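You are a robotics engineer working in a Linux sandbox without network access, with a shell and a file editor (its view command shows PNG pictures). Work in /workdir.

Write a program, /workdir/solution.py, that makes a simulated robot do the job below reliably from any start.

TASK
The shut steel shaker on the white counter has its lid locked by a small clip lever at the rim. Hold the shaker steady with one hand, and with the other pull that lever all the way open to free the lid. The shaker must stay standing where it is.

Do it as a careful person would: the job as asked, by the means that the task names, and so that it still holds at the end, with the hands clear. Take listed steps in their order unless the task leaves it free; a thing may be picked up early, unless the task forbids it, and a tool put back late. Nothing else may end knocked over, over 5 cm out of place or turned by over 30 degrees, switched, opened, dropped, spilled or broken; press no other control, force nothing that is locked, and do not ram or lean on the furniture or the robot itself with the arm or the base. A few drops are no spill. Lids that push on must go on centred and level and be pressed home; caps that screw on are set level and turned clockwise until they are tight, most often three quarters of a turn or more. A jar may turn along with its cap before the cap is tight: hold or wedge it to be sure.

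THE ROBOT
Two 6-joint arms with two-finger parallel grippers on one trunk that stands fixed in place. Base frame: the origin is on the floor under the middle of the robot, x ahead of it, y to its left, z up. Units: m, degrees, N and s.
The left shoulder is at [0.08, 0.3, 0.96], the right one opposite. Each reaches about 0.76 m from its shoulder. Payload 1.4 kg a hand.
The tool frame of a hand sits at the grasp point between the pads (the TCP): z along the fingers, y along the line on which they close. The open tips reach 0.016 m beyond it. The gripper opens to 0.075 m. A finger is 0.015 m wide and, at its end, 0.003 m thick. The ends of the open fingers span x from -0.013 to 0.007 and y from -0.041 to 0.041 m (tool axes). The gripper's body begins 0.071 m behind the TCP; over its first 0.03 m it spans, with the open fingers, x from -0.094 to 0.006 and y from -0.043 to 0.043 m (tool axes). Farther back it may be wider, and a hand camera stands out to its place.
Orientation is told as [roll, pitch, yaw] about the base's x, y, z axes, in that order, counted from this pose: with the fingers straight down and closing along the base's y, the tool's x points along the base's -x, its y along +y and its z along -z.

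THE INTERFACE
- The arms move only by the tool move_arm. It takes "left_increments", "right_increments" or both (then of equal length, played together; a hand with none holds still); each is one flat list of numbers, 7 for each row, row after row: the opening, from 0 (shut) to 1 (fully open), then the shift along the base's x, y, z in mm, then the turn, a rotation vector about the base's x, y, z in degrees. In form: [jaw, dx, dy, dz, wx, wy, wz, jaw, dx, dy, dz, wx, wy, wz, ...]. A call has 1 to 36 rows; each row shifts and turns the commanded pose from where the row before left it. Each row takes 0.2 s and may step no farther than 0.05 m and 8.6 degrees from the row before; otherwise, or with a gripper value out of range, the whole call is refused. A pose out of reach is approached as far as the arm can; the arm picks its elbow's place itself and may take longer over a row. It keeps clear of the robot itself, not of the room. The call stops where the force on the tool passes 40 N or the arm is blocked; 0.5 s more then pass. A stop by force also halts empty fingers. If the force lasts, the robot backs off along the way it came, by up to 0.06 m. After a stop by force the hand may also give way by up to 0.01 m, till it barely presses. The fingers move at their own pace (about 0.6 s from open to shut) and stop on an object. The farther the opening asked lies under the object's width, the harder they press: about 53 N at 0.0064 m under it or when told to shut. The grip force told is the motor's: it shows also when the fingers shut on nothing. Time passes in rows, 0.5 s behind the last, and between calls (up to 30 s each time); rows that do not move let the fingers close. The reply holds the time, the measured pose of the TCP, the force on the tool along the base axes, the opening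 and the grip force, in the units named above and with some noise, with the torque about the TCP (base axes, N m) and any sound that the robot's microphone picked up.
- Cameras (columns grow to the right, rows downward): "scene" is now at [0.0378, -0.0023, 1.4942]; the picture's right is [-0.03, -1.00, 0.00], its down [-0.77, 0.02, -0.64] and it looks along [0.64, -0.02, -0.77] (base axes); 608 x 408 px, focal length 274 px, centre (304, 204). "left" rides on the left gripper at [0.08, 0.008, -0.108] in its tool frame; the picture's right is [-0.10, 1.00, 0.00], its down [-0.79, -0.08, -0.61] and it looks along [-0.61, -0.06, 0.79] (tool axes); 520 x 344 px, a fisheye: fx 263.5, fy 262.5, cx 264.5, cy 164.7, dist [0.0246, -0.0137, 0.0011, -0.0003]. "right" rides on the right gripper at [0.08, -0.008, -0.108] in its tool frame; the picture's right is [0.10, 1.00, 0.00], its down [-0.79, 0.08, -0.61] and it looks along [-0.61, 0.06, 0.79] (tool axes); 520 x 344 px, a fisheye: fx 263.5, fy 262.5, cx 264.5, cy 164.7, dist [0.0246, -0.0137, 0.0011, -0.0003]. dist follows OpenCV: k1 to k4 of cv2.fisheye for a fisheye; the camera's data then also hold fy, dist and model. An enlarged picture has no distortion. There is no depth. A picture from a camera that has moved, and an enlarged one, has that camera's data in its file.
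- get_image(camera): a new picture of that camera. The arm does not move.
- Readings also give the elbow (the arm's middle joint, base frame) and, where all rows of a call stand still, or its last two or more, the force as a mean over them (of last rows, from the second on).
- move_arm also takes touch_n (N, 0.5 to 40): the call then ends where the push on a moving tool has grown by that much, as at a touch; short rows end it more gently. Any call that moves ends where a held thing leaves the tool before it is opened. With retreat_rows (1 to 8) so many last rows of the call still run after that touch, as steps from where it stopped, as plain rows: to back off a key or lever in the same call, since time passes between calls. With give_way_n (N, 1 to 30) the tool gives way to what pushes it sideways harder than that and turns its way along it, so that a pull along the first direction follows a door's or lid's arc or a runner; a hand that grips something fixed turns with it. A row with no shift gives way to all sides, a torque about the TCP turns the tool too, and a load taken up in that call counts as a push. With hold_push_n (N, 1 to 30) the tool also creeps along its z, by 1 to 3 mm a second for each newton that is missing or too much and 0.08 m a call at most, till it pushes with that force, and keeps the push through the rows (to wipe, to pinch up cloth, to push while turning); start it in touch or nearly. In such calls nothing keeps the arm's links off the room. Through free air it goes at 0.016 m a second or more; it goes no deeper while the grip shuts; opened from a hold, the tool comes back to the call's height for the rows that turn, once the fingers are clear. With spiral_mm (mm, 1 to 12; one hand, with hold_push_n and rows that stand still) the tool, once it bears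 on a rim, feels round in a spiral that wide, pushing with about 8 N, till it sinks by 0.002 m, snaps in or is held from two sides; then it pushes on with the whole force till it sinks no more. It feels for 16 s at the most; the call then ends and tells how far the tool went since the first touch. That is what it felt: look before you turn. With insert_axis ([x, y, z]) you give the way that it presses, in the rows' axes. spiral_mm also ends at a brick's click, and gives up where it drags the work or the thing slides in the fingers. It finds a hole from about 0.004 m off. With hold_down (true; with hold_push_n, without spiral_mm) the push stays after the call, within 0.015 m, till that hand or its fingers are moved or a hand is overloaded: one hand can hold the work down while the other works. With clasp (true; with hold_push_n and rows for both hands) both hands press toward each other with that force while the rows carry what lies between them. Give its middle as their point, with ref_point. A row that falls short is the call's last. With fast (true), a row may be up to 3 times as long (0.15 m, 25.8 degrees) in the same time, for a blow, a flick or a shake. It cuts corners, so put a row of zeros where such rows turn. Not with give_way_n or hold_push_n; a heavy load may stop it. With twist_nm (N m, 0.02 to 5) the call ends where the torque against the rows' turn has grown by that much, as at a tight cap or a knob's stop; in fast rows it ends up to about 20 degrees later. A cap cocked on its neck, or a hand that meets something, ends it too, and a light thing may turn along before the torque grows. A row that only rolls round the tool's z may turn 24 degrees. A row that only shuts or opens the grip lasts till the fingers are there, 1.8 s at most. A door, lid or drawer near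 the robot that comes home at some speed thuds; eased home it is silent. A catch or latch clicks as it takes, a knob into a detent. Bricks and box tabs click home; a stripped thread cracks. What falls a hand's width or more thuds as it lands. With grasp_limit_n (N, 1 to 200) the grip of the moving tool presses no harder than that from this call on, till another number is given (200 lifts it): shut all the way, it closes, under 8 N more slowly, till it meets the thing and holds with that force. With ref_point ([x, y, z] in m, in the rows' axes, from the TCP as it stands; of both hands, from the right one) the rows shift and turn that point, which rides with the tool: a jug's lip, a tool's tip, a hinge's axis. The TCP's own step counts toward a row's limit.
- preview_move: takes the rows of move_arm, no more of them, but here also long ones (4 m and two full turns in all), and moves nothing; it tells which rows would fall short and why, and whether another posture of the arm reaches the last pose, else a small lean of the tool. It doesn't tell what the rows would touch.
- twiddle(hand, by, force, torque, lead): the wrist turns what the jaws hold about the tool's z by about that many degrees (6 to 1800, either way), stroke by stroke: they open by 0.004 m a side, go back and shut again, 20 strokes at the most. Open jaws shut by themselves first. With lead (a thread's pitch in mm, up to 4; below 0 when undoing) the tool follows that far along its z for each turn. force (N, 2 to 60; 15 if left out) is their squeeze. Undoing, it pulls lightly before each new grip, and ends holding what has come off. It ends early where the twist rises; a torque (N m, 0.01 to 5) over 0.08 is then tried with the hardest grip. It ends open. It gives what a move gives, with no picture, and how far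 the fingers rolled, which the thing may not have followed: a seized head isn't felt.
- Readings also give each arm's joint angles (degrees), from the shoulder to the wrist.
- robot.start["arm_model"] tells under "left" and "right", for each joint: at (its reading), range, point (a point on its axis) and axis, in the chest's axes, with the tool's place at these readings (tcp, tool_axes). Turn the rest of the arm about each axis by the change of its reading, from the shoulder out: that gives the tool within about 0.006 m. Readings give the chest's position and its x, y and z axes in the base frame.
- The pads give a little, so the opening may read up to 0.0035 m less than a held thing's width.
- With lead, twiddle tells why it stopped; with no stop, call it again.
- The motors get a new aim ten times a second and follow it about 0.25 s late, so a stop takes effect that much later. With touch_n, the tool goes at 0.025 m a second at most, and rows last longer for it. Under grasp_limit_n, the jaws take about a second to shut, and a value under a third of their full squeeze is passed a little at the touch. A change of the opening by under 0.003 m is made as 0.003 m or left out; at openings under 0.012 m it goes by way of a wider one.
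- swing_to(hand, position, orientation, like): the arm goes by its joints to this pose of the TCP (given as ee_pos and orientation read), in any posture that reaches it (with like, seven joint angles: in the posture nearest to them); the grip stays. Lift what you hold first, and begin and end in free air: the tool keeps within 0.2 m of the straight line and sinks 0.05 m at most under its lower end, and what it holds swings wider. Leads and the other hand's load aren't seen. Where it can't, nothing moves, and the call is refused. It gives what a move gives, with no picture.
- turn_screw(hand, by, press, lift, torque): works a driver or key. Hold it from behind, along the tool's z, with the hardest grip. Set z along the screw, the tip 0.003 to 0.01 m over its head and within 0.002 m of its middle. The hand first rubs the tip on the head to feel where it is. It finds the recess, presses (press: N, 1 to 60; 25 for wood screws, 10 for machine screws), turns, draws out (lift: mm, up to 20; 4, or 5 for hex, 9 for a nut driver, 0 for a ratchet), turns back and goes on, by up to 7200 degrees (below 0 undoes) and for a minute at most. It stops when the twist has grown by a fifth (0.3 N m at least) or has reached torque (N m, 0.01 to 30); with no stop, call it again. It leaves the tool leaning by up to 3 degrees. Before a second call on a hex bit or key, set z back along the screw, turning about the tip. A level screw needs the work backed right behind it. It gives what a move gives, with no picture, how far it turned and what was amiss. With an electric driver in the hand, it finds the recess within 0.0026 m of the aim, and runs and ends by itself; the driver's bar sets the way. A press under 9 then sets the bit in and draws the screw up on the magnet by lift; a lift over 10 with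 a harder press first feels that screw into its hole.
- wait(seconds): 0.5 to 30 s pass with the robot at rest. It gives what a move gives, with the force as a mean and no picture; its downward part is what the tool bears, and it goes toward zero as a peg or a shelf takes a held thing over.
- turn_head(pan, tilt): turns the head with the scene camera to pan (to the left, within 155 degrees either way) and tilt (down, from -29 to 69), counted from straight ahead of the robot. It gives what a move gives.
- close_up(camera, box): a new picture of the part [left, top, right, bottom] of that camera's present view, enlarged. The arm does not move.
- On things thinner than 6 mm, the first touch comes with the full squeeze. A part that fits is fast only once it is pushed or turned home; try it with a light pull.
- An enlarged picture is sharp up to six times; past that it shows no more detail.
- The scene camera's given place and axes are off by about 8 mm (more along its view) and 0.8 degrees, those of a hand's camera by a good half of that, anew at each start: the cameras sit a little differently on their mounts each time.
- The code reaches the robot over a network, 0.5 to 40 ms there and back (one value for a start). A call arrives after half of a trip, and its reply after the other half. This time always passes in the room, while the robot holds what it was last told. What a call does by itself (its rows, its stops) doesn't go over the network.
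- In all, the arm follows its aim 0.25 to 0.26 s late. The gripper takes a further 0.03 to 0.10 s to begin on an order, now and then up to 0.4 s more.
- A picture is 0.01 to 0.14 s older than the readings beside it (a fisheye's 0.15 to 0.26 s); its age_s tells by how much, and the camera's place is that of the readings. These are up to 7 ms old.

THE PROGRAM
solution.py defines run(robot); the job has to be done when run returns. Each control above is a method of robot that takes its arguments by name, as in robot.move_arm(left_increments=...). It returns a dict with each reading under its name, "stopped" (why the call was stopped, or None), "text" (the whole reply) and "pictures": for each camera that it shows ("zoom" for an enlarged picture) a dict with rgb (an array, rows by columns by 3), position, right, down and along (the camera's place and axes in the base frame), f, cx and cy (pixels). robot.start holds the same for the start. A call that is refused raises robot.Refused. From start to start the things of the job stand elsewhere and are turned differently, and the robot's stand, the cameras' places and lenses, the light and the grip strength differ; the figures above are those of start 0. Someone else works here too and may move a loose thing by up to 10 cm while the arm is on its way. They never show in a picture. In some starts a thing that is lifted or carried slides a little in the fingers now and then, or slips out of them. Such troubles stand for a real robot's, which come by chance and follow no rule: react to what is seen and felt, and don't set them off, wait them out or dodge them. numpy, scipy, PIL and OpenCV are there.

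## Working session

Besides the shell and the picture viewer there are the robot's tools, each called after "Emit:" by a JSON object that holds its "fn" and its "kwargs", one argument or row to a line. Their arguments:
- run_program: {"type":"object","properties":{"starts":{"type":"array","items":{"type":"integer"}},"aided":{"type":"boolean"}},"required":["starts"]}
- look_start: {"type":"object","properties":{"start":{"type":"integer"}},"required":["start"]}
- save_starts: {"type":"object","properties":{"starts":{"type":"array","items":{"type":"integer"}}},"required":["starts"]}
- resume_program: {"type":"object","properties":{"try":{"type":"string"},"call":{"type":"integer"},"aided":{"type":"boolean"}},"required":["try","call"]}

Start 0 reads:
clock: 0.0
left_ee_pos: [0.3057, 0.2981, 0.8847]
left_orientation: [-0.4, -0.2, -0.4]
left_contact_force: [0.3, -0.5, -0.7]
left_moment: [-0.02, -0.01, 0.0]
left_opening: 0.0749
left_grasp_force: 0.1
left_joint angles: [0.2, 7.8, 0.0, 118.4, 53.6, 89.6, -0.2]
left_elbow: [0.116, 0.2999, 1.222]
right_ee_pos: [0.3058, -0.3001, 0.8843]
right_orientation: [0.3, -0.1, 0.1]
right_contact_force: [-0.7, -0.3, 0.0]
right_moment: [0.04, -0.04, 0.02]
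right_opening: 0.0749
right_grasp_force: 0.1
right_joint angles: [-0.2, 8.0, 0.0, 118.3, 53.6, 89.7, -0.3]
right_elbow: [0.1172, -0.2999, 1.2211]
chest position: [-0.0001, -0.0, 0.9598]
chest axes: [[1.0, 0.0, 0.0], [0.0, 1.0, 0.0], [0.0, 0.0, 1.0]]
head pan, tilt: [-1.6, 50.0]
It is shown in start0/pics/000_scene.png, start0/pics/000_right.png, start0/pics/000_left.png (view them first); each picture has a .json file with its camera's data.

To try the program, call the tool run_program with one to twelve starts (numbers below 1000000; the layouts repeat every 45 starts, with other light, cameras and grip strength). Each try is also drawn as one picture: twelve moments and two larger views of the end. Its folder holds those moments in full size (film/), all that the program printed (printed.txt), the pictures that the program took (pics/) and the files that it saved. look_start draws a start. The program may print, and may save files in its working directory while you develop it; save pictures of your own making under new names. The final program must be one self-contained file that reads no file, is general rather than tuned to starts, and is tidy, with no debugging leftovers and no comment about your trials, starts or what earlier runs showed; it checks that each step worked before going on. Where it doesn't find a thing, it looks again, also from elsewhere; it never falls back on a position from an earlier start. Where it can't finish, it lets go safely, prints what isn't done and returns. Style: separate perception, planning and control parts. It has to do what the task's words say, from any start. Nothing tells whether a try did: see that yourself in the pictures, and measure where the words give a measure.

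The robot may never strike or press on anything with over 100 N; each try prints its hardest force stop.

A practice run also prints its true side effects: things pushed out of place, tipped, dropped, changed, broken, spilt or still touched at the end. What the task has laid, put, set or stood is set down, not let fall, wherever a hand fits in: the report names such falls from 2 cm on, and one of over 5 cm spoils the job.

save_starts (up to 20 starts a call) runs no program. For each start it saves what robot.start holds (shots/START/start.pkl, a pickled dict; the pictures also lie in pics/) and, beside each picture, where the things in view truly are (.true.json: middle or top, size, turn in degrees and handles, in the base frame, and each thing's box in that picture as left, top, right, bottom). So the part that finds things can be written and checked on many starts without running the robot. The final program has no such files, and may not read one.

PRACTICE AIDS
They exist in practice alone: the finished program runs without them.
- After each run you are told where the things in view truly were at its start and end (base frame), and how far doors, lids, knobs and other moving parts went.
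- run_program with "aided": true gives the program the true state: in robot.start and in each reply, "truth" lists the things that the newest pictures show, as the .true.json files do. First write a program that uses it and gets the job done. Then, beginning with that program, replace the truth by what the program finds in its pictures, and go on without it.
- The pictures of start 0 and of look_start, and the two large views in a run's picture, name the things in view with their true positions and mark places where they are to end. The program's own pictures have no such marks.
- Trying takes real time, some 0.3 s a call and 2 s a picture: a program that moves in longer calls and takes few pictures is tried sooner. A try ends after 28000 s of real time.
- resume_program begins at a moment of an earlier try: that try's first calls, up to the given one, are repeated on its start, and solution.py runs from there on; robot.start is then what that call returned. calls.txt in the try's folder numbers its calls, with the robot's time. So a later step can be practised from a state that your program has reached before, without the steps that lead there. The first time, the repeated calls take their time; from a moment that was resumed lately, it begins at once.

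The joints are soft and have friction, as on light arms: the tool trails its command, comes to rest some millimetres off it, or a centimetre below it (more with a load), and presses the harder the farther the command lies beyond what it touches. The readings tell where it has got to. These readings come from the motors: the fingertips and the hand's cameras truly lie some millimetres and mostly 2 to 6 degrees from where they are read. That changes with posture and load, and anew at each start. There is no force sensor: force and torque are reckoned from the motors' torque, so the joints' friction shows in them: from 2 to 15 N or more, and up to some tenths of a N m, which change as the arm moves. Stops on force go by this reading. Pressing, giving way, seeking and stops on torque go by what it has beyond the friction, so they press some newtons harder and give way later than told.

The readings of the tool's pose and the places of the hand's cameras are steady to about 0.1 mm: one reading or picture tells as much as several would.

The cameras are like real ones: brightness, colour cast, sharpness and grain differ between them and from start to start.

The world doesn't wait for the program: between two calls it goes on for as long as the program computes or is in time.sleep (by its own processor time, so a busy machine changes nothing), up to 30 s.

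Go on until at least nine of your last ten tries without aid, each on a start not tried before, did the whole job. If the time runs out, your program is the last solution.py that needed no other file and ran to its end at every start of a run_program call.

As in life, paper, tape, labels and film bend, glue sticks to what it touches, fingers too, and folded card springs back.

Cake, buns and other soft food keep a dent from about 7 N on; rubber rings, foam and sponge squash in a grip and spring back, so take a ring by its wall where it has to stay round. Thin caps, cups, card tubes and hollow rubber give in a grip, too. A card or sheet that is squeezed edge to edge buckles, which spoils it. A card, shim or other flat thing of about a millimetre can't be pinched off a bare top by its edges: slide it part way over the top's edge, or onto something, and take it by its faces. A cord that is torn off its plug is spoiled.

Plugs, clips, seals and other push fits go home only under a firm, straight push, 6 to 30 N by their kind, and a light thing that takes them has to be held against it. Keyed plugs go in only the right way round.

```bash
cd /workdir; ls -laR . | head -50; cat start0/pics/*.json; nproc; free -g; python3 -c "import cv2, scipy, numpy; print(cv2.__version__, scipy.__version__, numpy.__version__)"
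```

```text
.:
total 16
drwxr-xr-x  4 agent agent 4096 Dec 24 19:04 .
drwxr-xr-x 22 root  root  4096 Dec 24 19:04 ..
drwxr-xr-x  2 agent agent 4096 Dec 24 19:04 pics
drwxr-xr-x  3 agent agent 4096 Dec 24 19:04 start0

./pics:
total 8
drwxr-xr-x 2 agent agent 4096 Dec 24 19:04 .
drwxr-xr-x 4 agent agent 4096 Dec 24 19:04 ..

./start0:
total 12
drwxr-xr-x 3 agent agent 4096 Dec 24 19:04 .
drwxr-xr-x 4 agent agent 4096 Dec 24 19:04 ..
drwxr-xr-x 2 agent agent 4096 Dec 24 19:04 pics

./start0/pics:
total 724
drwxr-xr-x 2 agent agent   4096 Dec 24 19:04 .
drwxr-xr-x 3 agent agent   4096 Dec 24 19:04 ..
-rw-r--r-- 1 agent agent    274 Jan  1  1970 000_left.json
-rw-r--r-- 1 agent agent 230723 Jan  1  1970 000_left.png
-rw-r--r-- 1 agent agent    272 Jan  1  1970 000_right.json
-rw-r--r-- 1 agent agent 214141 Jan  1  1970 000_right.png
-rw-r--r-- 1 agent agent    199 Jan  1  1970 000_scene.json
-rw-r--r-- 1 agent agent 268225 Jan  1  1970 000_scene.png
{"position": [0.2257, 0.3076, 0.992], "right": [0.1058, 0.9943, -0.0071], "down": [0.7848, -0.0791, 0.6148], "along": [0.6107, -0.0706, -0.7887], "f": 263.5, "cx": 264.5, "cy": 164.7, "fy": 262.5, "dist": [0.0246, -0.0137, 0.0011, -0.0003], "model": "fisheye", "age_s": 0.2}{"position": [0.2259, -0.3085, 0.9918], "right": [-0.0979, 0.9952, 0.005], "down": [0.7864, 0.0742, 0.6133], "along": [0.61, 0.064, -0.7898], "f": 263.5, "cx": 264.5, "cy": 164.7, "fy": 262.5, "dist": [0.0246, -0.0137, 0.0011, -0.0003], "model": "fisheye", "age_s": 0.192}{"position": [0.0378, -0.0023, 1.4942], "right": [-0.0272, -0.9996, 0.0], "down": [-0.7654, 0.0208, -0.6432], "along": [0.643, -0.0175, -0.7657], "f": 273.9, "cx": 304.0, "cy": 204.0, "age_s": 0.035}2
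               total        used        free      shared  buff/cache   available
Mem:               3           0           3           0           0           3
Swap:              0           0           0
4.12.0 1.16.1 2.3.5
```

View /workdir/start0/pics/000_scene.png

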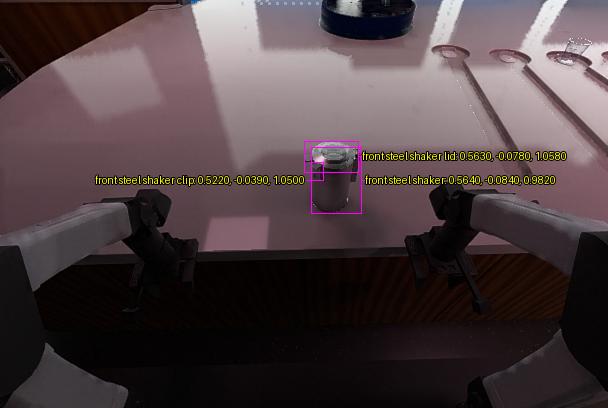

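View /workdir/start0/pics/000_right.png

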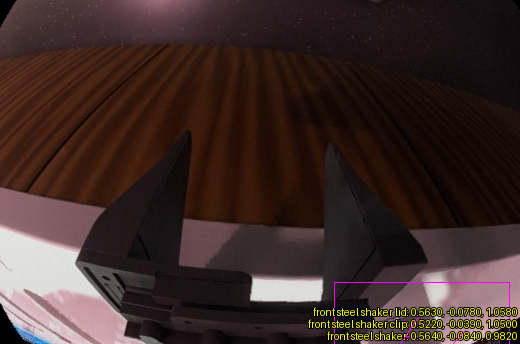

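View /workdir/start0/pics/000_left.png

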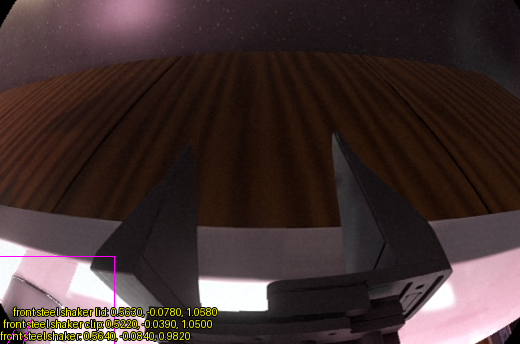

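Emit:
{"fn": "save_starts", "kwargs": {
  "starts": [0,1,2,3,4,5,6,7,8,9,10,11,12,13,14,15,16,17,18,19]
}}

```text
shots/0: start.pkl, pics/000_scene.true.json, pics/000_right.true.json, pics/000_left.true.json
shots/1: start.pkl, pics/000_scene.true.json, pics/000_right.true.json, pics/000_left.true.json
shots/2: start.pkl, pics/000_scene.true.json, pics/000_right.true.json, pics/000_left.true.json
shots/3: start.pkl, pics/000_scene.true.json, pics/000_right.true.json, pics/000_left.true.json
shots/4: start.pkl, pics/000_scene.true.json, pics/000_right.true.json, pics/000_left.true.json
shots/5: start.pkl, pics/000_scene.true.json, pics/000_right.true.json, pics/000_left.true.json
shots/6: start.pkl, pics/000_scene.true.json, pics/000_right.true.json, pics/000_left.true.json
shots/7: start.pkl, pics/000_scene.true.json, pics/000_right.true.json, pics/000_left.true.json
shots/8: start.pkl, pics/000_scene.true.json, pics/000_right.true.json, pics/000_left.true.json
shots/9: start.pkl, pics/000_scene.true.json, pics/000_right.true.json, pics/000_left.true.json
shots/10: start.pkl, pics/000_scene.true.json, pics/000_right.true.json, pics/000_left.true.json
shots/11: start.pkl, pics/000_scene.true.json, pics/000_right.true.json, pics/000_left.true.json
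shots/12: start.pkl, pics/000_scene.true.json, pics/000_right.true.json, pics/000_left.true.json
shots/13: start.pkl, pics/000_scene.true.json, pics/000_right.true.json, pics/000_left.true.json
shots/14: start.pkl, pics/000_scene.true.json, pics/000_right.true.json, pics/000_left.true.json
shots/15: start.pkl, pics/000_scene.true.json, pics/000_right.true.json, pics/000_left.true.json
shots/16: start.pkl, pics/000_scene.true.json, pics/000_right.true.json, pics/000_left.true.json
shots/17: start.pkl, pics/000_scene.true.json, pics/000_right.true.json, pics/000_left.true.json
shots/18: start.pkl, pics/000_scene.true.json, pics/000_right.true.json, pics/000_left.true.json
shots/19: start.pkl, pics/000_scene.true.json, pics/000_right.true.json, pics/000_left.true.json
```

Emit:
{"fn": "look_start", "kwargs": {
  "start": 1
}}

```text
clock: 0.0
left_ee_pos: [0.3061, 0.3002, 0.8846]
left_orientation: [-0.4, -0.1, 0.0]
left_contact_force: [-0.2, 0.6, -0.4]
left_moment: [0.0, 0.01, -0.01]
left_opening: 0.075
left_grasp_force: 0.0
left_joint angles: [-0.3, 7.9, 0.0, 118.3, 53.6, 89.6, -0.3]
left_elbow: [0.1161, 0.2999, 1.2211]
right_ee_pos: [0.3064, -0.2994, 0.8843]
right_orientation: [-0.2, -0.2, 0.6]
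right_contact_force: [0.1, -0.7, 0.1]
right_moment: [-0.02, 0.01, 0.02]
right_opening: 0.075
right_grasp_force: 0.2
right_joint angles: [0.3, 8.0, 0.0, 118.3, 53.5, 90.2, -0.3]
right_elbow: [0.1168, -0.3, 1.2209]
chest position: [0.0002, 0.0, 0.96]
chest axes: [[1.0, 0.0, 0.0], [0.0, 1.0, 0.0], [0.0, 0.0, 1.0]]
head pan, tilt: [10.1, 39.0]
pictures: runs/002_start1/pics/000_scene.png, runs/002_start1/pics/000_right.png, runs/002_start1/pics/000_left.png
```

Emit:
{"fn": "save_starts", "kwargs": {
  "starts": [20,21,22,23,24,25,26,27,28,29,30,31,32,33,34,35,36,37,38,39]
}}

```text
shots/20: start.pkl, pics/000_scene.true.json, pics/000_right.true.json, pics/000_left.true.json
shots/21: start.pkl, pics/000_scene.true.json, pics/000_right.true.json, pics/000_left.true.json
shots/22: start.pkl, pics/000_scene.true.json, pics/000_right.true.json, pics/000_left.true.json
shots/23: start.pkl, pics/000_scene.true.json, pics/000_right.true.json, pics/000_left.true.json
shots/24: start.pkl, pics/000_scene.true.json, pics/000_right.true.json, pics/000_left.true.json
shots/25: start.pkl, pics/000_scene.true.json, pics/000_right.true.json, pics/000_left.true.json
shots/26: start.pkl, pics/000_scene.true.json, pics/000_right.true.json, pics/000_left.true.json
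shots/27: start.pkl, pics/000_scene.true.json, pics/000_right.true.json, pics/000_left.true.json
shots/28: start.pkl, pics/000_scene.true.json, pics/000_right.true.json, pics/000_left.true.json
shots/29: start.pkl, pics/000_scene.true.json, pics/000_right.true.json, pics/000_left.true.json
shots/30: start.pkl, pics/000_scene.true.json, pics/000_right.true.json, pics/000_left.true.json
shots/31: start.pkl, pics/000_scene.true.json, pics/000_right.true.json, pics/000_left.true.json
shots/32: start.pkl, pics/000_scene.true.json, pics/000_right.true.json, pics/000_left.true.json
shots/33: start.pkl, pics/000_scene.true.json, pics/000_right.true.json, pics/000_left.true.json
shots/34: start.pkl, pics/000_scene.true.json, pics/000_right.true.json, pics/000_left.true.json
shots/35: start.pkl, pics/000_scene.true.json, pics/000_right.true.json, pics/000_left.true.json
shots/36: start.pkl, pics/000_scene.true.json, pics/000_right.true.json, pics/000_left.true.json
shots/37: start.pkl, pics/000_scene.true.json, pics/000_right.true.json, pics/000_left.true.json
shots/38: start.pkl, pics/000_scene.true.json, pics/000_right.true.json, pics/000_left.true.json
shots/39: start.pkl, pics/000_scene.true.json, pics/000_right.true.json, pics/000_left.true.json
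```

Emit:
{"fn": "save_starts", "kwargs": {
  "starts": [40,41,42,43,44]
}}

```text
shots/40: start.pkl, pics/000_scene.true.json, pics/000_right.true.json, pics/000_left.true.json
shots/41: start.pkl, pics/000_scene.true.json, pics/000_right.true.json, pics/000_left.true.json
shots/42: start.pkl, pics/000_scene.true.json, pics/000_right.true.json, pics/000_left.true.json
shots/43: start.pkl, pics/000_scene.true.json, pics/000_right.true.json, pics/000_left.true.json
shots/44: start.pkl, pics/000_scene.true.json, pics/000_right.true.json, pics/000_left.true.json
```

```bash
cd /workdir; cat shots/0/pics/000_scene.true.json; echo; python3 -c "
import pickle
d=pickle.load(open('shots/0/start.pkl','rb'))
for k,v in d.items():
    if k=='pictures':
        for c,p in v.items(): print(c,{a:(b if a!='rgb' else b.shape) for a,b in p.items()})
    else: print(k,repr(v))
"
```

```text
{"time_s": 0.0, "things": [{"name": "front steel shaker", "centre": [0.564, -0.084, 0.982], "size": [0.105, 0.117, 0.164], "yaw": -172.0, "tilt": 0, "foot_top_z": [0.9, 1.064], "box": [311, 147, 361, 213]}, {"name": "front steel shaker clip", "centre": [0.522, -0.039, 1.05], "handles": [[0.516, -0.033, 1.066]], "moves": "turns", "axis": [-0.69, -0.72, 0.0], "pivot": [0.524, -0.04, 1.025], "now": 0.0, "shut_open": [0.0, 50.0], "box": [311, 162, 323, 180]}, {"name": "front steel shaker lid", "centre": [0.563, -0.078, 1.058], "handles": [[0.554, -0.016, 1.059]], "moves": "turns", "axis": [0.99, 0.14, 0.0], "pivot": [0.571, -0.134, 1.058], "now": -0.0, "shut_open": [0.0, 105.0], "box": [304, 141, 358, 172]}]}
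stopped None
text 'clock: 0.0\nleft_ee_pos: [0.3057, 0.2981, 0.8847]\nleft_orientation: [-0.4, -0.2, -0.4]\nleft_contact_force: [0.3, -0.5, -0.7]\nleft_moment: [-0.02, -0.01, 0.0]\nleft_opening: 0.0749\nleft_grasp_force: 0.1\nleft_joint angles: [0.2, 7.8, 0.0, 118.4, 53.6, 89.6, -0.2]\nleft_elbow: [0.116, 0.2999, 1.222]\nright_ee_pos: [0.3058, -0.3001, 0.8843]\nright_orientation: [0.3, -0.1, 0.1]\nright_contact_force: [-0.7, -0.3, 0.0]\nright_moment: [0.04, -0.04, 0.02]\nright_opening: 0.0749\nright_grasp_force: 0.1\nright_joint angles: [-0.2, 8.0, 0.0, 118.3, 53.6, 89.7, -0.3]\nright_elbow: [0.1172, -0.2999, 1.2211]\nchest position: [-0.0001, -0.0, 0.9598]\nchest axes: [[1.0, 0.0, 0.0], [0.0, 1.0, 0.0], [0.0, 0.0, 1.0]]\nhead pan, tilt: [-1.6, 50.0]'
clock 0.0
left_ee_pos [0.3057, 0.2981, 0.8847]
left_orientation [-0.4, -0.2, -0.4]
left_contact_force [0.3, -0.5, -0.7]
left_moment [-0.02, -0.01, 0.0]
left_opening 0.0749
left_grasp_force 0.1
left_joint angles [0.2, 7.8, 0.0, 118.4, 53.6, 89.6, -0.2]
left_elbow [0.116, 0.2999, 1.222]
right_ee_pos [0.3058, -0.3001, 0.8843]
right_orientation [0.3, -0.1, 0.1]
right_contact_force [-0.7, -0.3, 0.0]
right_moment [0.04, -0.04, 0.02]
right_opening 0.0749
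right_grasp_force 0.1
right_joint angles [-0.2, 8.0, 0.0, 118.3, 53.6, 89.7, -0.3]
right_elbow [0.1172, -0.2999, 1.2211]
chest position [-0.0001, -0.0, 0.9598]
chest axes [[1.0, 0.0, 0.0], [0.0, 1.0, 0.0], [0.0, 0.0, 1.0]]
head pan, tilt [-1.6, 50.0]
scene {'position': array([ 0.0378, -0.0023,  1.4942]), 'right': array([-0.0272, -0.9996,  0.    ]), 'down': array([-0.7654,  0.0208, -0.6432]), 'along': array([ 0.643 , -0.0175, -0.7657]), 'f': 273.9, 'cx': 304.0, 'cy': 204.0, 'age_s': 0.035, 'rgb': (408, 608, 3)}
right {'position': array([ 0.2259, -0.3085,  0.9918]), 'right': array([-0.0979,  0.9952,  0.005 ]), 'down': array([0.7864, 0.0742, 0.6133]), 'along': array([ 0.61  ,  0.064 , -0.7898]), 'f': 263.5, 'cx': 264.5, 'cy': 164.7, 'fy': 262.5, 'dist': array([ 0.0246, -0.0137,  0.0011, -0.0003]), 'model': 'fisheye', 'age_s': 0.192, 'rgb': (344, 520, 3)}
left {'position': array([0.2257, 0.3076, 0.992 ]), 'right': array([ 0.1058,  0.9943, -0.0071]), 'down': array([ 0.7848, -0.0791,  0.6148]), 'along': array([ 0.6107, -0.0706, -0.7887]), 'f': 263.5, 'cx': 264.5, 'cy': 164.7, 'fy': 262.5, 'dist': array([ 0.0246, -0.0137,  0.0011, -0.0003]), 'model': 'fisheye', 'age_s': 0.2, 'rgb': (344, 520, 3)}
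arm_model {'left': {'at': [0.2, 7.83, 0.0, 118.4, 53.59, 89.61, -0.24], 'range': [[-148.0, 173.0], [-88.0, 118.0], [0.0, 0.0], [2.0, 175.0], [-88.0, 88.0], [2.0, 178.0], [-118.0, 118.0]], 'point': [[0.06, 0.3, -0.0409], [0.08, 0.2999, 0.0], [0.08, 0.2999, 0.0], [0.116, 0.2998, 0.2615], [0.3491, 0.299, 0.1651], [0.3888, 0.2989, 0.0912], [0.3494, 0.2988, 0.0558]], 'axis': [[0.0, 0.0, -1.0], [0.0034, 1.0, 0.0], [0.0, 0.0, 0.0], [0.0034, 1.0, 0.0], [0.0034, 1.0, 0.0], [1.0, -0.0034, 0.003], [-0.003, 0.0068, 1.0]], 'slides': [False, False, False, False, False, False, False], 'tcp': [0.3058, 0.2982, -0.0753], 'tool_axes': [[-1.0, 0.0076, -0.003], [0.0076, 0.9999, -0.0068], [0.003, -0.0068, -1.0]]}, 'right': {'at': [-0.21, 7.98, 0.0, 118.34, 53.6, 89.65, -0.26], 'range': [[-148.0, 173.0], [-88.0, 118.0], [0.0, 0.0], [2.0, 175.0], [-88.0, 88.0], [2.0, 178.0], [-118.0, 118.0]], 'point': [[0.06, -0.3, -0.0409], [0.08, -0.3, 0.0], [0.08, -0.3, 0.0], [0.1167, -0.3002, 0.2614], [0.3496, -0.301, 0.1647], [0.3892, -0.3012, 0.0907], [0.3498, -0.3008, 0.0554]], 'axis': [[0.0, 0.0, 1.0], [0.0036, 1.0, 0.0], [0.0, 0.0, 0.0], [0.0036, 1.0, 0.0], [0.0036, 1.0, 0.0], [-1.0, 0.0036, -0.0014], [0.0014, 0.0061, -1.0]], 'slides': [False, False, False, False, False, False, False], 'tcp': [0.3059, -0.3001, -0.0757], 'tool_axes': [[-1.0, -0.0009, -0.0014], [-0.0009, 1.0, 0.0061], [0.0014, 0.0061, -1.0]]}}
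```

View /workdir/runs/002_start1/pics/000_scene.png

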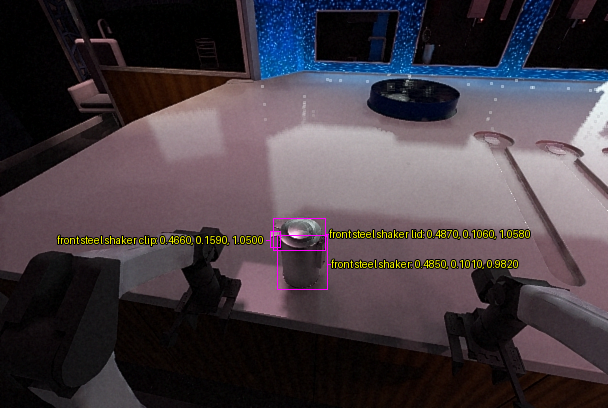

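```bash
cd /workdir; cat > tab.py <<'E'
import json,pickle,numpy as np
for s in range(45):
    t=json.load(open(f'shots/{s}/pics/000_scene.true.json'))['things']
    d=pickle.load(open(f'shots/{s}/start.pkl','rb'))
    names=[x['name'] for x in t]
    b=[x for x in t if x['name'].endswith('shaker')][0]
    c=[x for x in t if x['name'].endswith('clip')]
    l=[x for x in t if x['name'].endswith('lid')][0]
    if c:
        c=c[0]
        v=np.array(c['pivot'])-b['centre']
        ax=c['axis']
        print(s,len(t),b['centre'],b['size'],b['yaw'],b['foot_top_z'],'clip dir %.0f'%np.degrees(np.arctan2(v[1],v[0])),'axn %.0f'%np.degrees(np.arctan2(-ax[0],ax[1])),'r %.3f'%np.hypot(*v[:2]),c['pivot'][2],c['handles'],c['now'],c['shut_open'],d['head pan, tilt'],d['left_ee_pos'],d['pictures']['scene']['f'])
    else: print(s,names,b)
E
python3 tab.py
python3 -c "
import cv2,numpy as np
ims=[cv2.imread(f'shots/{s}/pics/000_scene.png') for s in range(45)]
for k in range(3):
    rows=[np.hstack([cv2.resize(ims[k*15+r*3+c],(532,357),interpolation=cv2.INTER_AREA) for c in range(3)]) for r in range(5)]
    cv2.imwrite(f'pics/all{k}.png',np.vstack(rows))
"
```

```text
0 3 [0.564, -0.084, 0.982] [0.105, 0.117, 0.164] -172.0 [0.9, 1.064] clip dir 132 axn 136 r 0.059 1.025 [[0.516, -0.033, 1.066]] 0.0 [0.0, 50.0] [-1.6, 50.0] [0.3057, 0.2981, 0.8847] 273.9
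1 3 [0.485, 0.101, 0.982] [0.105, 0.117, 0.164] 163.0 [0.9, 1.064] clip dir 108 axn 111 r 0.059 1.025 [[0.463, 0.167, 1.066]] 0.0 [0.0, 50.0] [10.1, 39.0] [0.3061, 0.3002, 0.8846] 265.0Traceback (most recent call last):
  File "/workdir/tab.py", line 8, in <module>
    l=[x for x in t if x['name'].endswith('lid')][0]
      ~~~~~~~~~~~~~~~~~~~~~~~~~~~~~~~~~~~~~~~~~~~^^^
IndexError: list index out of range
```

View /workdir/pics/all0.png

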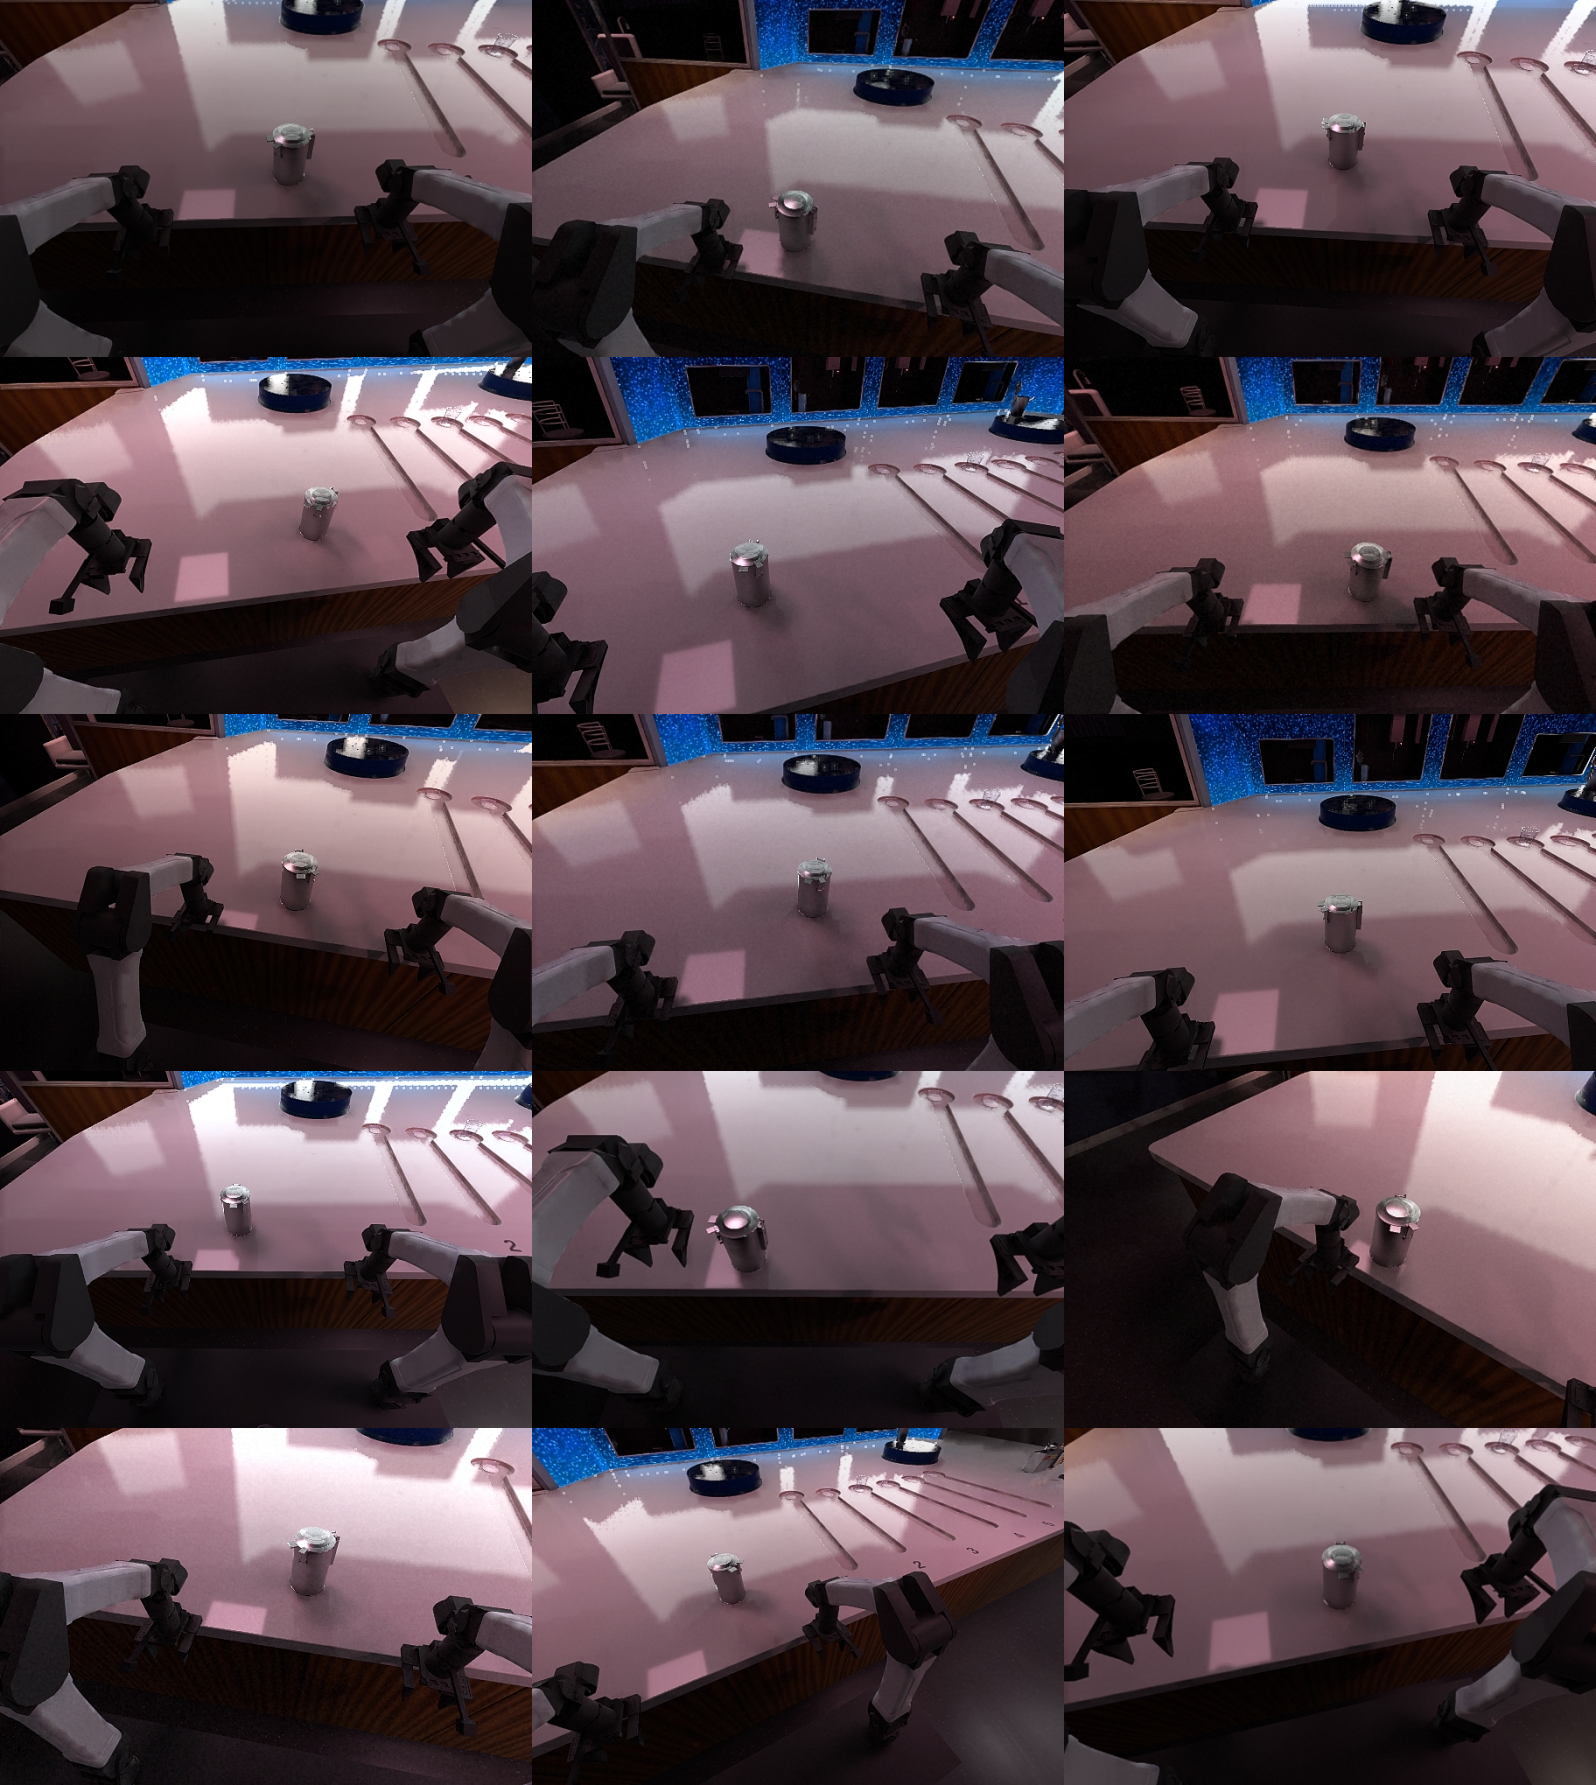

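```bash
cd /workdir; sed -i "/endswith('lid')/d" tab.py; python3 tab.py; cat shots/2/pics/000_scene.true.json
```

```text
0 3 [0.564, -0.084, 0.982] [0.105, 0.117, 0.164] -172.0 [0.9, 1.064] clip dir 132 axn 136 r 0.059 1.025 [[0.516, -0.033, 1.066]] 0.0 [0.0, 50.0] [-1.6, 50.0] [0.3057, 0.2981, 0.8847] 273.9
1 3 [0.485, 0.101, 0.982] [0.105, 0.117, 0.164] 163.0 [0.9, 1.064] clip dir 108 axn 111 r 0.059 1.025 [[0.463, 0.167, 1.066]] 0.0 [0.0, 50.0] [10.1, 39.0] [0.3061, 0.3002, 0.8846] 265.0
2 2 [0.633, -0.005, 0.982] [0.105, 0.117, 0.164] 171.0 [0.9, 1.064] clip dir 115 axn 119 r 0.060 1.025 [[0.602, 0.058, 1.066]] 0.0 [0.0, 50.0] [3.7, 50.2] [0.3062, 0.3012, 0.8852] 270.3
3 3 [0.537, -0.25, 0.982] [0.105, 0.117, 0.164] -152.0 [0.9, 1.064] clip dir 153 axn 156 r 0.059 1.025 [[0.475, -0.218, 1.066]] 0.0 [0.0, 50.0] [-7.9, 50.6] [0.3062, 0.3003, 1.0329] 238.7
4 2 [0.631, -0.039, 0.982] [0.105, 0.117, 0.164] -110.0 [0.9, 1.064] clip dir -165 axn -162 r 0.059 1.025 [[0.564, -0.057, 1.066]] 0.0 [0.0, 50.0] [-14.9, 34.8] [0.3067, 0.3025, 1.0333] 311.7
5 3 [0.472, -0.12, 0.982] [0.105, 0.117, 0.164] 178.0 [0.9, 1.064] clip dir 123 axn 126 r 0.059 1.025 [[0.434, -0.061, 1.066]] 0.0 [0.0, 50.0] [-0.4, 41.0] [0.303, 0.3025, 0.8928] 254.8
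6 3 [0.608, 0.025, 0.982] [0.105, 0.117, 0.164] -82.0 [0.9, 1.064] clip dir -138 axn -134 r 0.059 1.025 [[0.557, -0.023, 1.066]] 0.0 [0.0, 50.0] [11.6, 45.4] [0.3988, 0.3003, 0.8849] 277.5
7 3 [0.654, -0.144, 0.982] [0.105, 0.117, 0.164] -119.0 [0.9, 1.064] clip dir -174 axn -171 r 0.059 1.025 [[0.585, -0.152, 1.066]] 0.0 [0.0, 50.0] [-7.9, 42.3] [0.3065, 0.3015, 0.8848] 289.7
8 2 [0.674, -0.095, 0.982] [0.105, 0.117, 0.164] 172.0 [0.9, 1.064] clip dir 117 axn 121 r 0.059 1.025 [[0.642, -0.033, 1.066]] 0.0 [0.0, 50.0] [-4.9, 33.7] [0.3061, 0.2969, 0.8852] 293.9
9 3 [0.617, 0.114, 0.982] [0.105, 0.117, 0.164] -88.0 [0.9, 1.064] clip dir -144 axn -140 r 0.059 1.025 [[0.561, 0.073, 1.066]] 0.0 [0.0, 50.0] [0.7, 51.7] [0.3066, 0.3024, 0.8854] 232.8
10 3 [0.401, 0.144, 0.982] [0.105, 0.117, 0.164] 173.0 [0.9, 1.064] clip dir 117 axn 121 r 0.059 1.025 [[0.369, 0.206, 1.066]] 0.0 [0.0, 50.0] [-0.4, 55.9] [0.3056, 0.3023, 1.0332] 269.6
11 3 [0.5, 0.205, 0.982] [0.105, 0.117, 0.164] -68.0 [0.9, 1.064] clip dir -124 axn -121 r 0.059 1.025 [[0.462, 0.147, 1.066]] 0.0 [0.0, 50.0] [36.5, 50.6] [0.3062, 0.3024, 0.8845] 306.3
12 3 [0.607, -0.021, 0.982] [0.105, 0.117, 0.164] -152.0 [0.9, 1.064] clip dir 153 axn 156 r 0.059 1.025 [[0.545, 0.01, 1.066]] 0.0 [0.0, 50.0] [9.5, 52.1] [0.3058, 0.2982, 0.8851] 305.0
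13 2 [0.705, -0.078, 0.982] [0.105, 0.117, 0.164] -71.0 [0.9, 1.064] clip dir -125 axn -123 r 0.059 1.025 [[0.665, -0.135, 1.066]] 0.0 [0.0, 50.0] [-25.8, 46.4] [0.3064, 0.2989, 0.885] 243.3
14 3 [0.48, -0.145, 0.982] [0.105, 0.117, 0.164] -100.0 [0.9, 1.064] clip dir -155 axn -152 r 0.060 1.025 [[0.417, -0.175, 1.066]] 0.0 [0.0, 50.0] [-13.1, 54.4] [0.3095, 0.3025, 1.0323] 272.0
15 3 [0.604, -0.039, 0.982] [0.105, 0.117, 0.164] -53.0 [0.9, 1.064] clip dir -108 axn -105 r 0.059 1.025 [[0.583, -0.105, 1.066]] 0.0 [0.0, 50.0] [-0.7, 35.6] [0.3082, 0.3023, 0.885] 233.3
16 2 [0.639, -0.034, 0.982] [0.105, 0.117, 0.164] -114.0 [0.9, 1.064] clip dir -168 axn -166 r 0.059 1.025 [[0.571, -0.048, 1.066]] 0.0 [0.0, 50.0] [-2.5, 33.7] [0.3071, 0.2984, 0.8858] 282.0
17 2 [0.744, -0.007, 0.982] [0.105, 0.117, 0.164] -176.0 [0.9, 1.064] clip dir 129 axn 132 r 0.059 1.025 [[0.7, 0.047, 1.066]] 0.0 [0.0, 50.0] [10.8, 32.3] [0.3069, 0.3, 1.033] 293.2
18 3 [0.558, -0.133, 0.982] [0.105, 0.117, 0.164] -57.0 [0.9, 1.064] clip dir -113 axn -109 r 0.060 1.025 [[0.532, -0.197, 1.066]] 0.0 [0.0, 50.0] [-21.5, 41.0] [0.303, 0.3003, 0.8909] 229.0
19 3 [0.529, 0.091, 0.982] [0.105, 0.117, 0.164] -164.0 [0.9, 1.064] clip dir 141 axn 144 r 0.059 1.025 [[0.475, 0.135, 1.066]] 0.0 [0.0, 50.0] [20.6, 39.5] [0.3059, 0.3001, 1.0322] 309.9
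20 3 [0.567, 0.025, 0.982] [0.105, 0.117, 0.164] -177.0 [0.9, 1.064] clip dir 127 axn 131 r 0.059 1.025 [[0.524, 0.08, 1.066]] 0.0 [0.0, 50.0] [1.8, 49.9] [0.3063, 0.3005, 0.8849] 288.5
21 3 [0.564, -0.025, 0.982] [0.105, 0.117, 0.164] -56.0 [0.9, 1.064] clip dir -112 axn -108 r 0.059 1.025 [[0.539, -0.09, 1.066]] 0.0 [0.0, 50.0] [12.5, 52.0] [0.3061, 0.3026, 0.8853] 263.5
22 3 [0.567, 0.011, 0.982] [0.105, 0.117, 0.164] -81.0 [0.9, 1.064] clip dir -136 axn -133 r 0.059 1.025 [[0.517, -0.038, 1.066]] 0.0 [0.0, 50.0] [8.7, 44.4] [0.3979, 0.3017, 0.885] 296.2
23 3 [0.604, -0.01, 0.982] [0.105, 0.117, 0.164] -110.0 [0.9, 1.064] clip dir -165 axn -162 r 0.059 1.025 [[0.537, -0.028, 1.066]] 0.0 [0.0, 50.0] [20.1, 47.5] [0.3989, 0.2971, 0.8856] 234.1
24 3 [0.502, -0.175, 0.982] [0.105, 0.117, 0.164] 162.0 [0.9, 1.064] clip dir 106 axn 110 r 0.058 1.025 [[0.482, -0.109, 1.066]] 0.0 [0.0, 50.0] [-29.1, 41.6] [0.306, 0.302, 0.8846] 296.2
25 2 [0.636, -0.124, 0.982] [0.105, 0.117, 0.164] -145.0 [0.9, 1.064] clip dir 159 axn 163 r 0.059 1.025 [[0.571, -0.1, 1.066]] 0.0 [0.0, 50.0] [-21.7, 42.0] [0.306, 0.3004, 1.0329] 272.3
26 3 [0.628, 0.078, 0.982] [0.105, 0.117, 0.164] -51.0 [0.9, 1.064] clip dir -106 axn -103 r 0.059 1.025 [[0.609, 0.011, 1.066]] 0.0 [0.0, 50.0] [9.4, 49.5] [0.3063, 0.3022, 1.0334] 234.8
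27 3 [0.617, 0.057, 0.982] [0.105, 0.117, 0.164] -162.0 [0.9, 1.064] clip dir 143 axn 146 r 0.059 1.025 [[0.561, 0.098, 1.066]] 0.0 [0.0, 50.0] [-7.5, 49.8] [0.3058, 0.3003, 0.8847] 245.4
28 3 [0.536, 0.196, 0.982] [0.105, 0.117, 0.164] -106.0 [0.9, 1.064] clip dir -162 axn -158 r 0.059 1.025 [[0.471, 0.174, 1.066]] 0.0 [0.0, 50.0] [16.3, 50.2] [0.3084, 0.2997, 0.8861] 302.3
29 3 [0.651, 0.098, 0.982] [0.105, 0.117, 0.164] -177.0 [0.9, 1.064] clip dir 127 axn 131 r 0.059 1.025 [[0.608, 0.153, 1.066]] 0.0 [0.0, 50.0] [-1.8, 45.4] [0.3058, 0.2976, 0.885] 291.9
30 3 [0.587, 0.026, 0.982] [0.105, 0.117, 0.164] -98.0 [0.9, 1.064] clip dir -154 axn -150 r 0.059 1.025 [[0.525, -0.006, 1.066]] 0.0 [0.0, 50.0] [0.3, 41.1] [0.3069, 0.2975, 0.8849] 235.7
31 3 [0.518, 0.004, 0.982] [0.105, 0.117, 0.164] -132.0 [0.9, 1.064] clip dir 173 axn 177 r 0.058 1.025 [[0.449, 0.012, 1.066]] 0.0 [0.0, 50.0] [-7.2, 53.8] [0.3055, 0.3012, 0.8858] 256.6
32 3 [0.514, -0.111, 0.982] [0.105, 0.117, 0.164] -122.0 [0.9, 1.064] clip dir -178 axn -174 r 0.059 1.025 [[0.444, -0.114, 1.066]] 0.0 [0.0, 50.0] [-21.8, 53.0] [0.3063, 0.3006, 0.8852] 276.7
33 3 [0.48, 0.015, 0.982] [0.105, 0.117, 0.164] -167.0 [0.9, 1.064] clip dir 137 axn 141 r 0.059 1.025 [[0.429, 0.061, 1.066]] 0.0 [0.0, 50.0] [11.3, 45.7] [0.3058, 0.3004, 1.0332] 279.3
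34 3 [0.615, -0.015, 0.982] [0.105, 0.117, 0.164] -100.0 [0.9, 1.064] clip dir -156 axn -153 r 0.059 1.025 [[0.551, -0.044, 1.066]] 0.0 [0.0, 50.0] [15.1, 43.2] [0.3045, 0.3014, 1.0335] 235.1
35 3 [0.499, -0.293, 0.982] [0.105, 0.117, 0.164] -124.0 [0.9, 1.064] clip dir -179 axn -176 r 0.059 1.025 [[0.429, -0.294, 1.066]] 0.0 [0.0, 50.0] [-26.6, 47.9] [0.3066, 0.3021, 1.0324] 255.1
36 3 [0.468, -0.077, 0.982] [0.105, 0.117, 0.164] -96.0 [0.9, 1.064] clip dir -152 axn -148 r 0.059 1.025 [[0.407, -0.11, 1.066]] 0.0 [0.0, 50.0] [14.4, 50.0] [0.3023, 0.2987, 0.8905] 237.4
37 2 [0.713, -0.116, 0.982] [0.105, 0.117, 0.164] -119.0 [0.9, 1.064] clip dir -175 axn -171 r 0.059 1.025 [[0.644, -0.123, 1.066]] 0.0 [0.0, 50.0] [9.4, 46.4] [0.3055, 0.3023, 1.0335] 284.7
38 3 [0.577, -0.004, 0.982] [0.105, 0.117, 0.164] 180.0 [0.9, 1.064] clip dir 124 axn 128 r 0.059 1.025 [[0.537, 0.053, 1.066]] 0.0 [0.0, 50.0] [-18.0, 45.0] [0.3067, 0.3016, 1.0326] 239.0
39 3 [0.545, 0.107, 0.982] [0.105, 0.117, 0.164] -151.0 [0.9, 1.064] clip dir 154 axn 157 r 0.059 1.025 [[0.482, 0.137, 1.066]] 0.0 [0.0, 50.0] [13.8, 42.1] [0.3058, 0.3, 0.8851] 301.2
40 3 [0.545, 0.074, 0.982] [0.105, 0.117, 0.164] -158.0 [0.9, 1.064] clip dir 147 axn 151 r 0.059 1.025 [[0.486, 0.111, 1.066]] 0.0 [0.0, 50.0] [-8.1, 46.4] [0.3076, 0.3025, 0.8852] 281.9
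41 3 [0.615, 0.042, 0.982] [0.105, 0.117, 0.164] -55.0 [0.9, 1.064] clip dir -111 axn -107 r 0.059 1.025 [[0.591, -0.023, 1.066]] 0.0 [0.0, 50.0] [5.8, 34.3] [0.3062, 0.2977, 1.0325] 281.3
42 2 [0.72, 0.015, 0.982] [0.105, 0.117, 0.164] -153.0 [0.9, 1.064] clip dir 152 axn 155 r 0.060 1.025 [[0.658, 0.047, 1.066]] 0.0 [0.0, 50.0] [3.2, 42.4] [0.3091, 0.3, 0.8852] 232.7
43 3 [0.614, -0.045, 0.982] [0.105, 0.117, 0.164] 169.0 [0.9, 1.064] clip dir 113 axn 117 r 0.059 1.025 [[0.586, 0.018, 1.066]] 0.0 [0.0, 50.0] [-3.1, 47.7] [0.3979, 0.2999, 0.8854] 264.8
44 3 [0.492, 0.034, 0.982] [0.105, 0.117, 0.164] -124.0 [0.9, 1.064] clip dir -179 axn -176 r 0.059 1.025 [[0.422, 0.032, 1.066]] 0.0 [0.0, 50.0] [-4.9, 41.1] [0.3064, 0.2987, 0.8848] 315.8
{"time_s": 0.0, "things": [{"name": "front steel shaker", "centre": [0.633, -0.005, 0.982], "size": [0.105, 0.117, 0.164], "yaw": 171.0, "tilt": 0, "foot_top_z": [0.9, 1.064], "box": [300, 140, 345, 195]}, {"name": "front steel shaker clip", "centre": [0.606, 0.051, 1.05], "handles": [[0.602, 0.058, 1.066]], "moves": "turns", "axis": [-0.87, -0.48, 0.0], "pivot": [0.608, 0.049, 1.025], "now": 0.0, "shut_open": [0.0, 50.0], "box": [295, 142, 305, 158]}]}
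```

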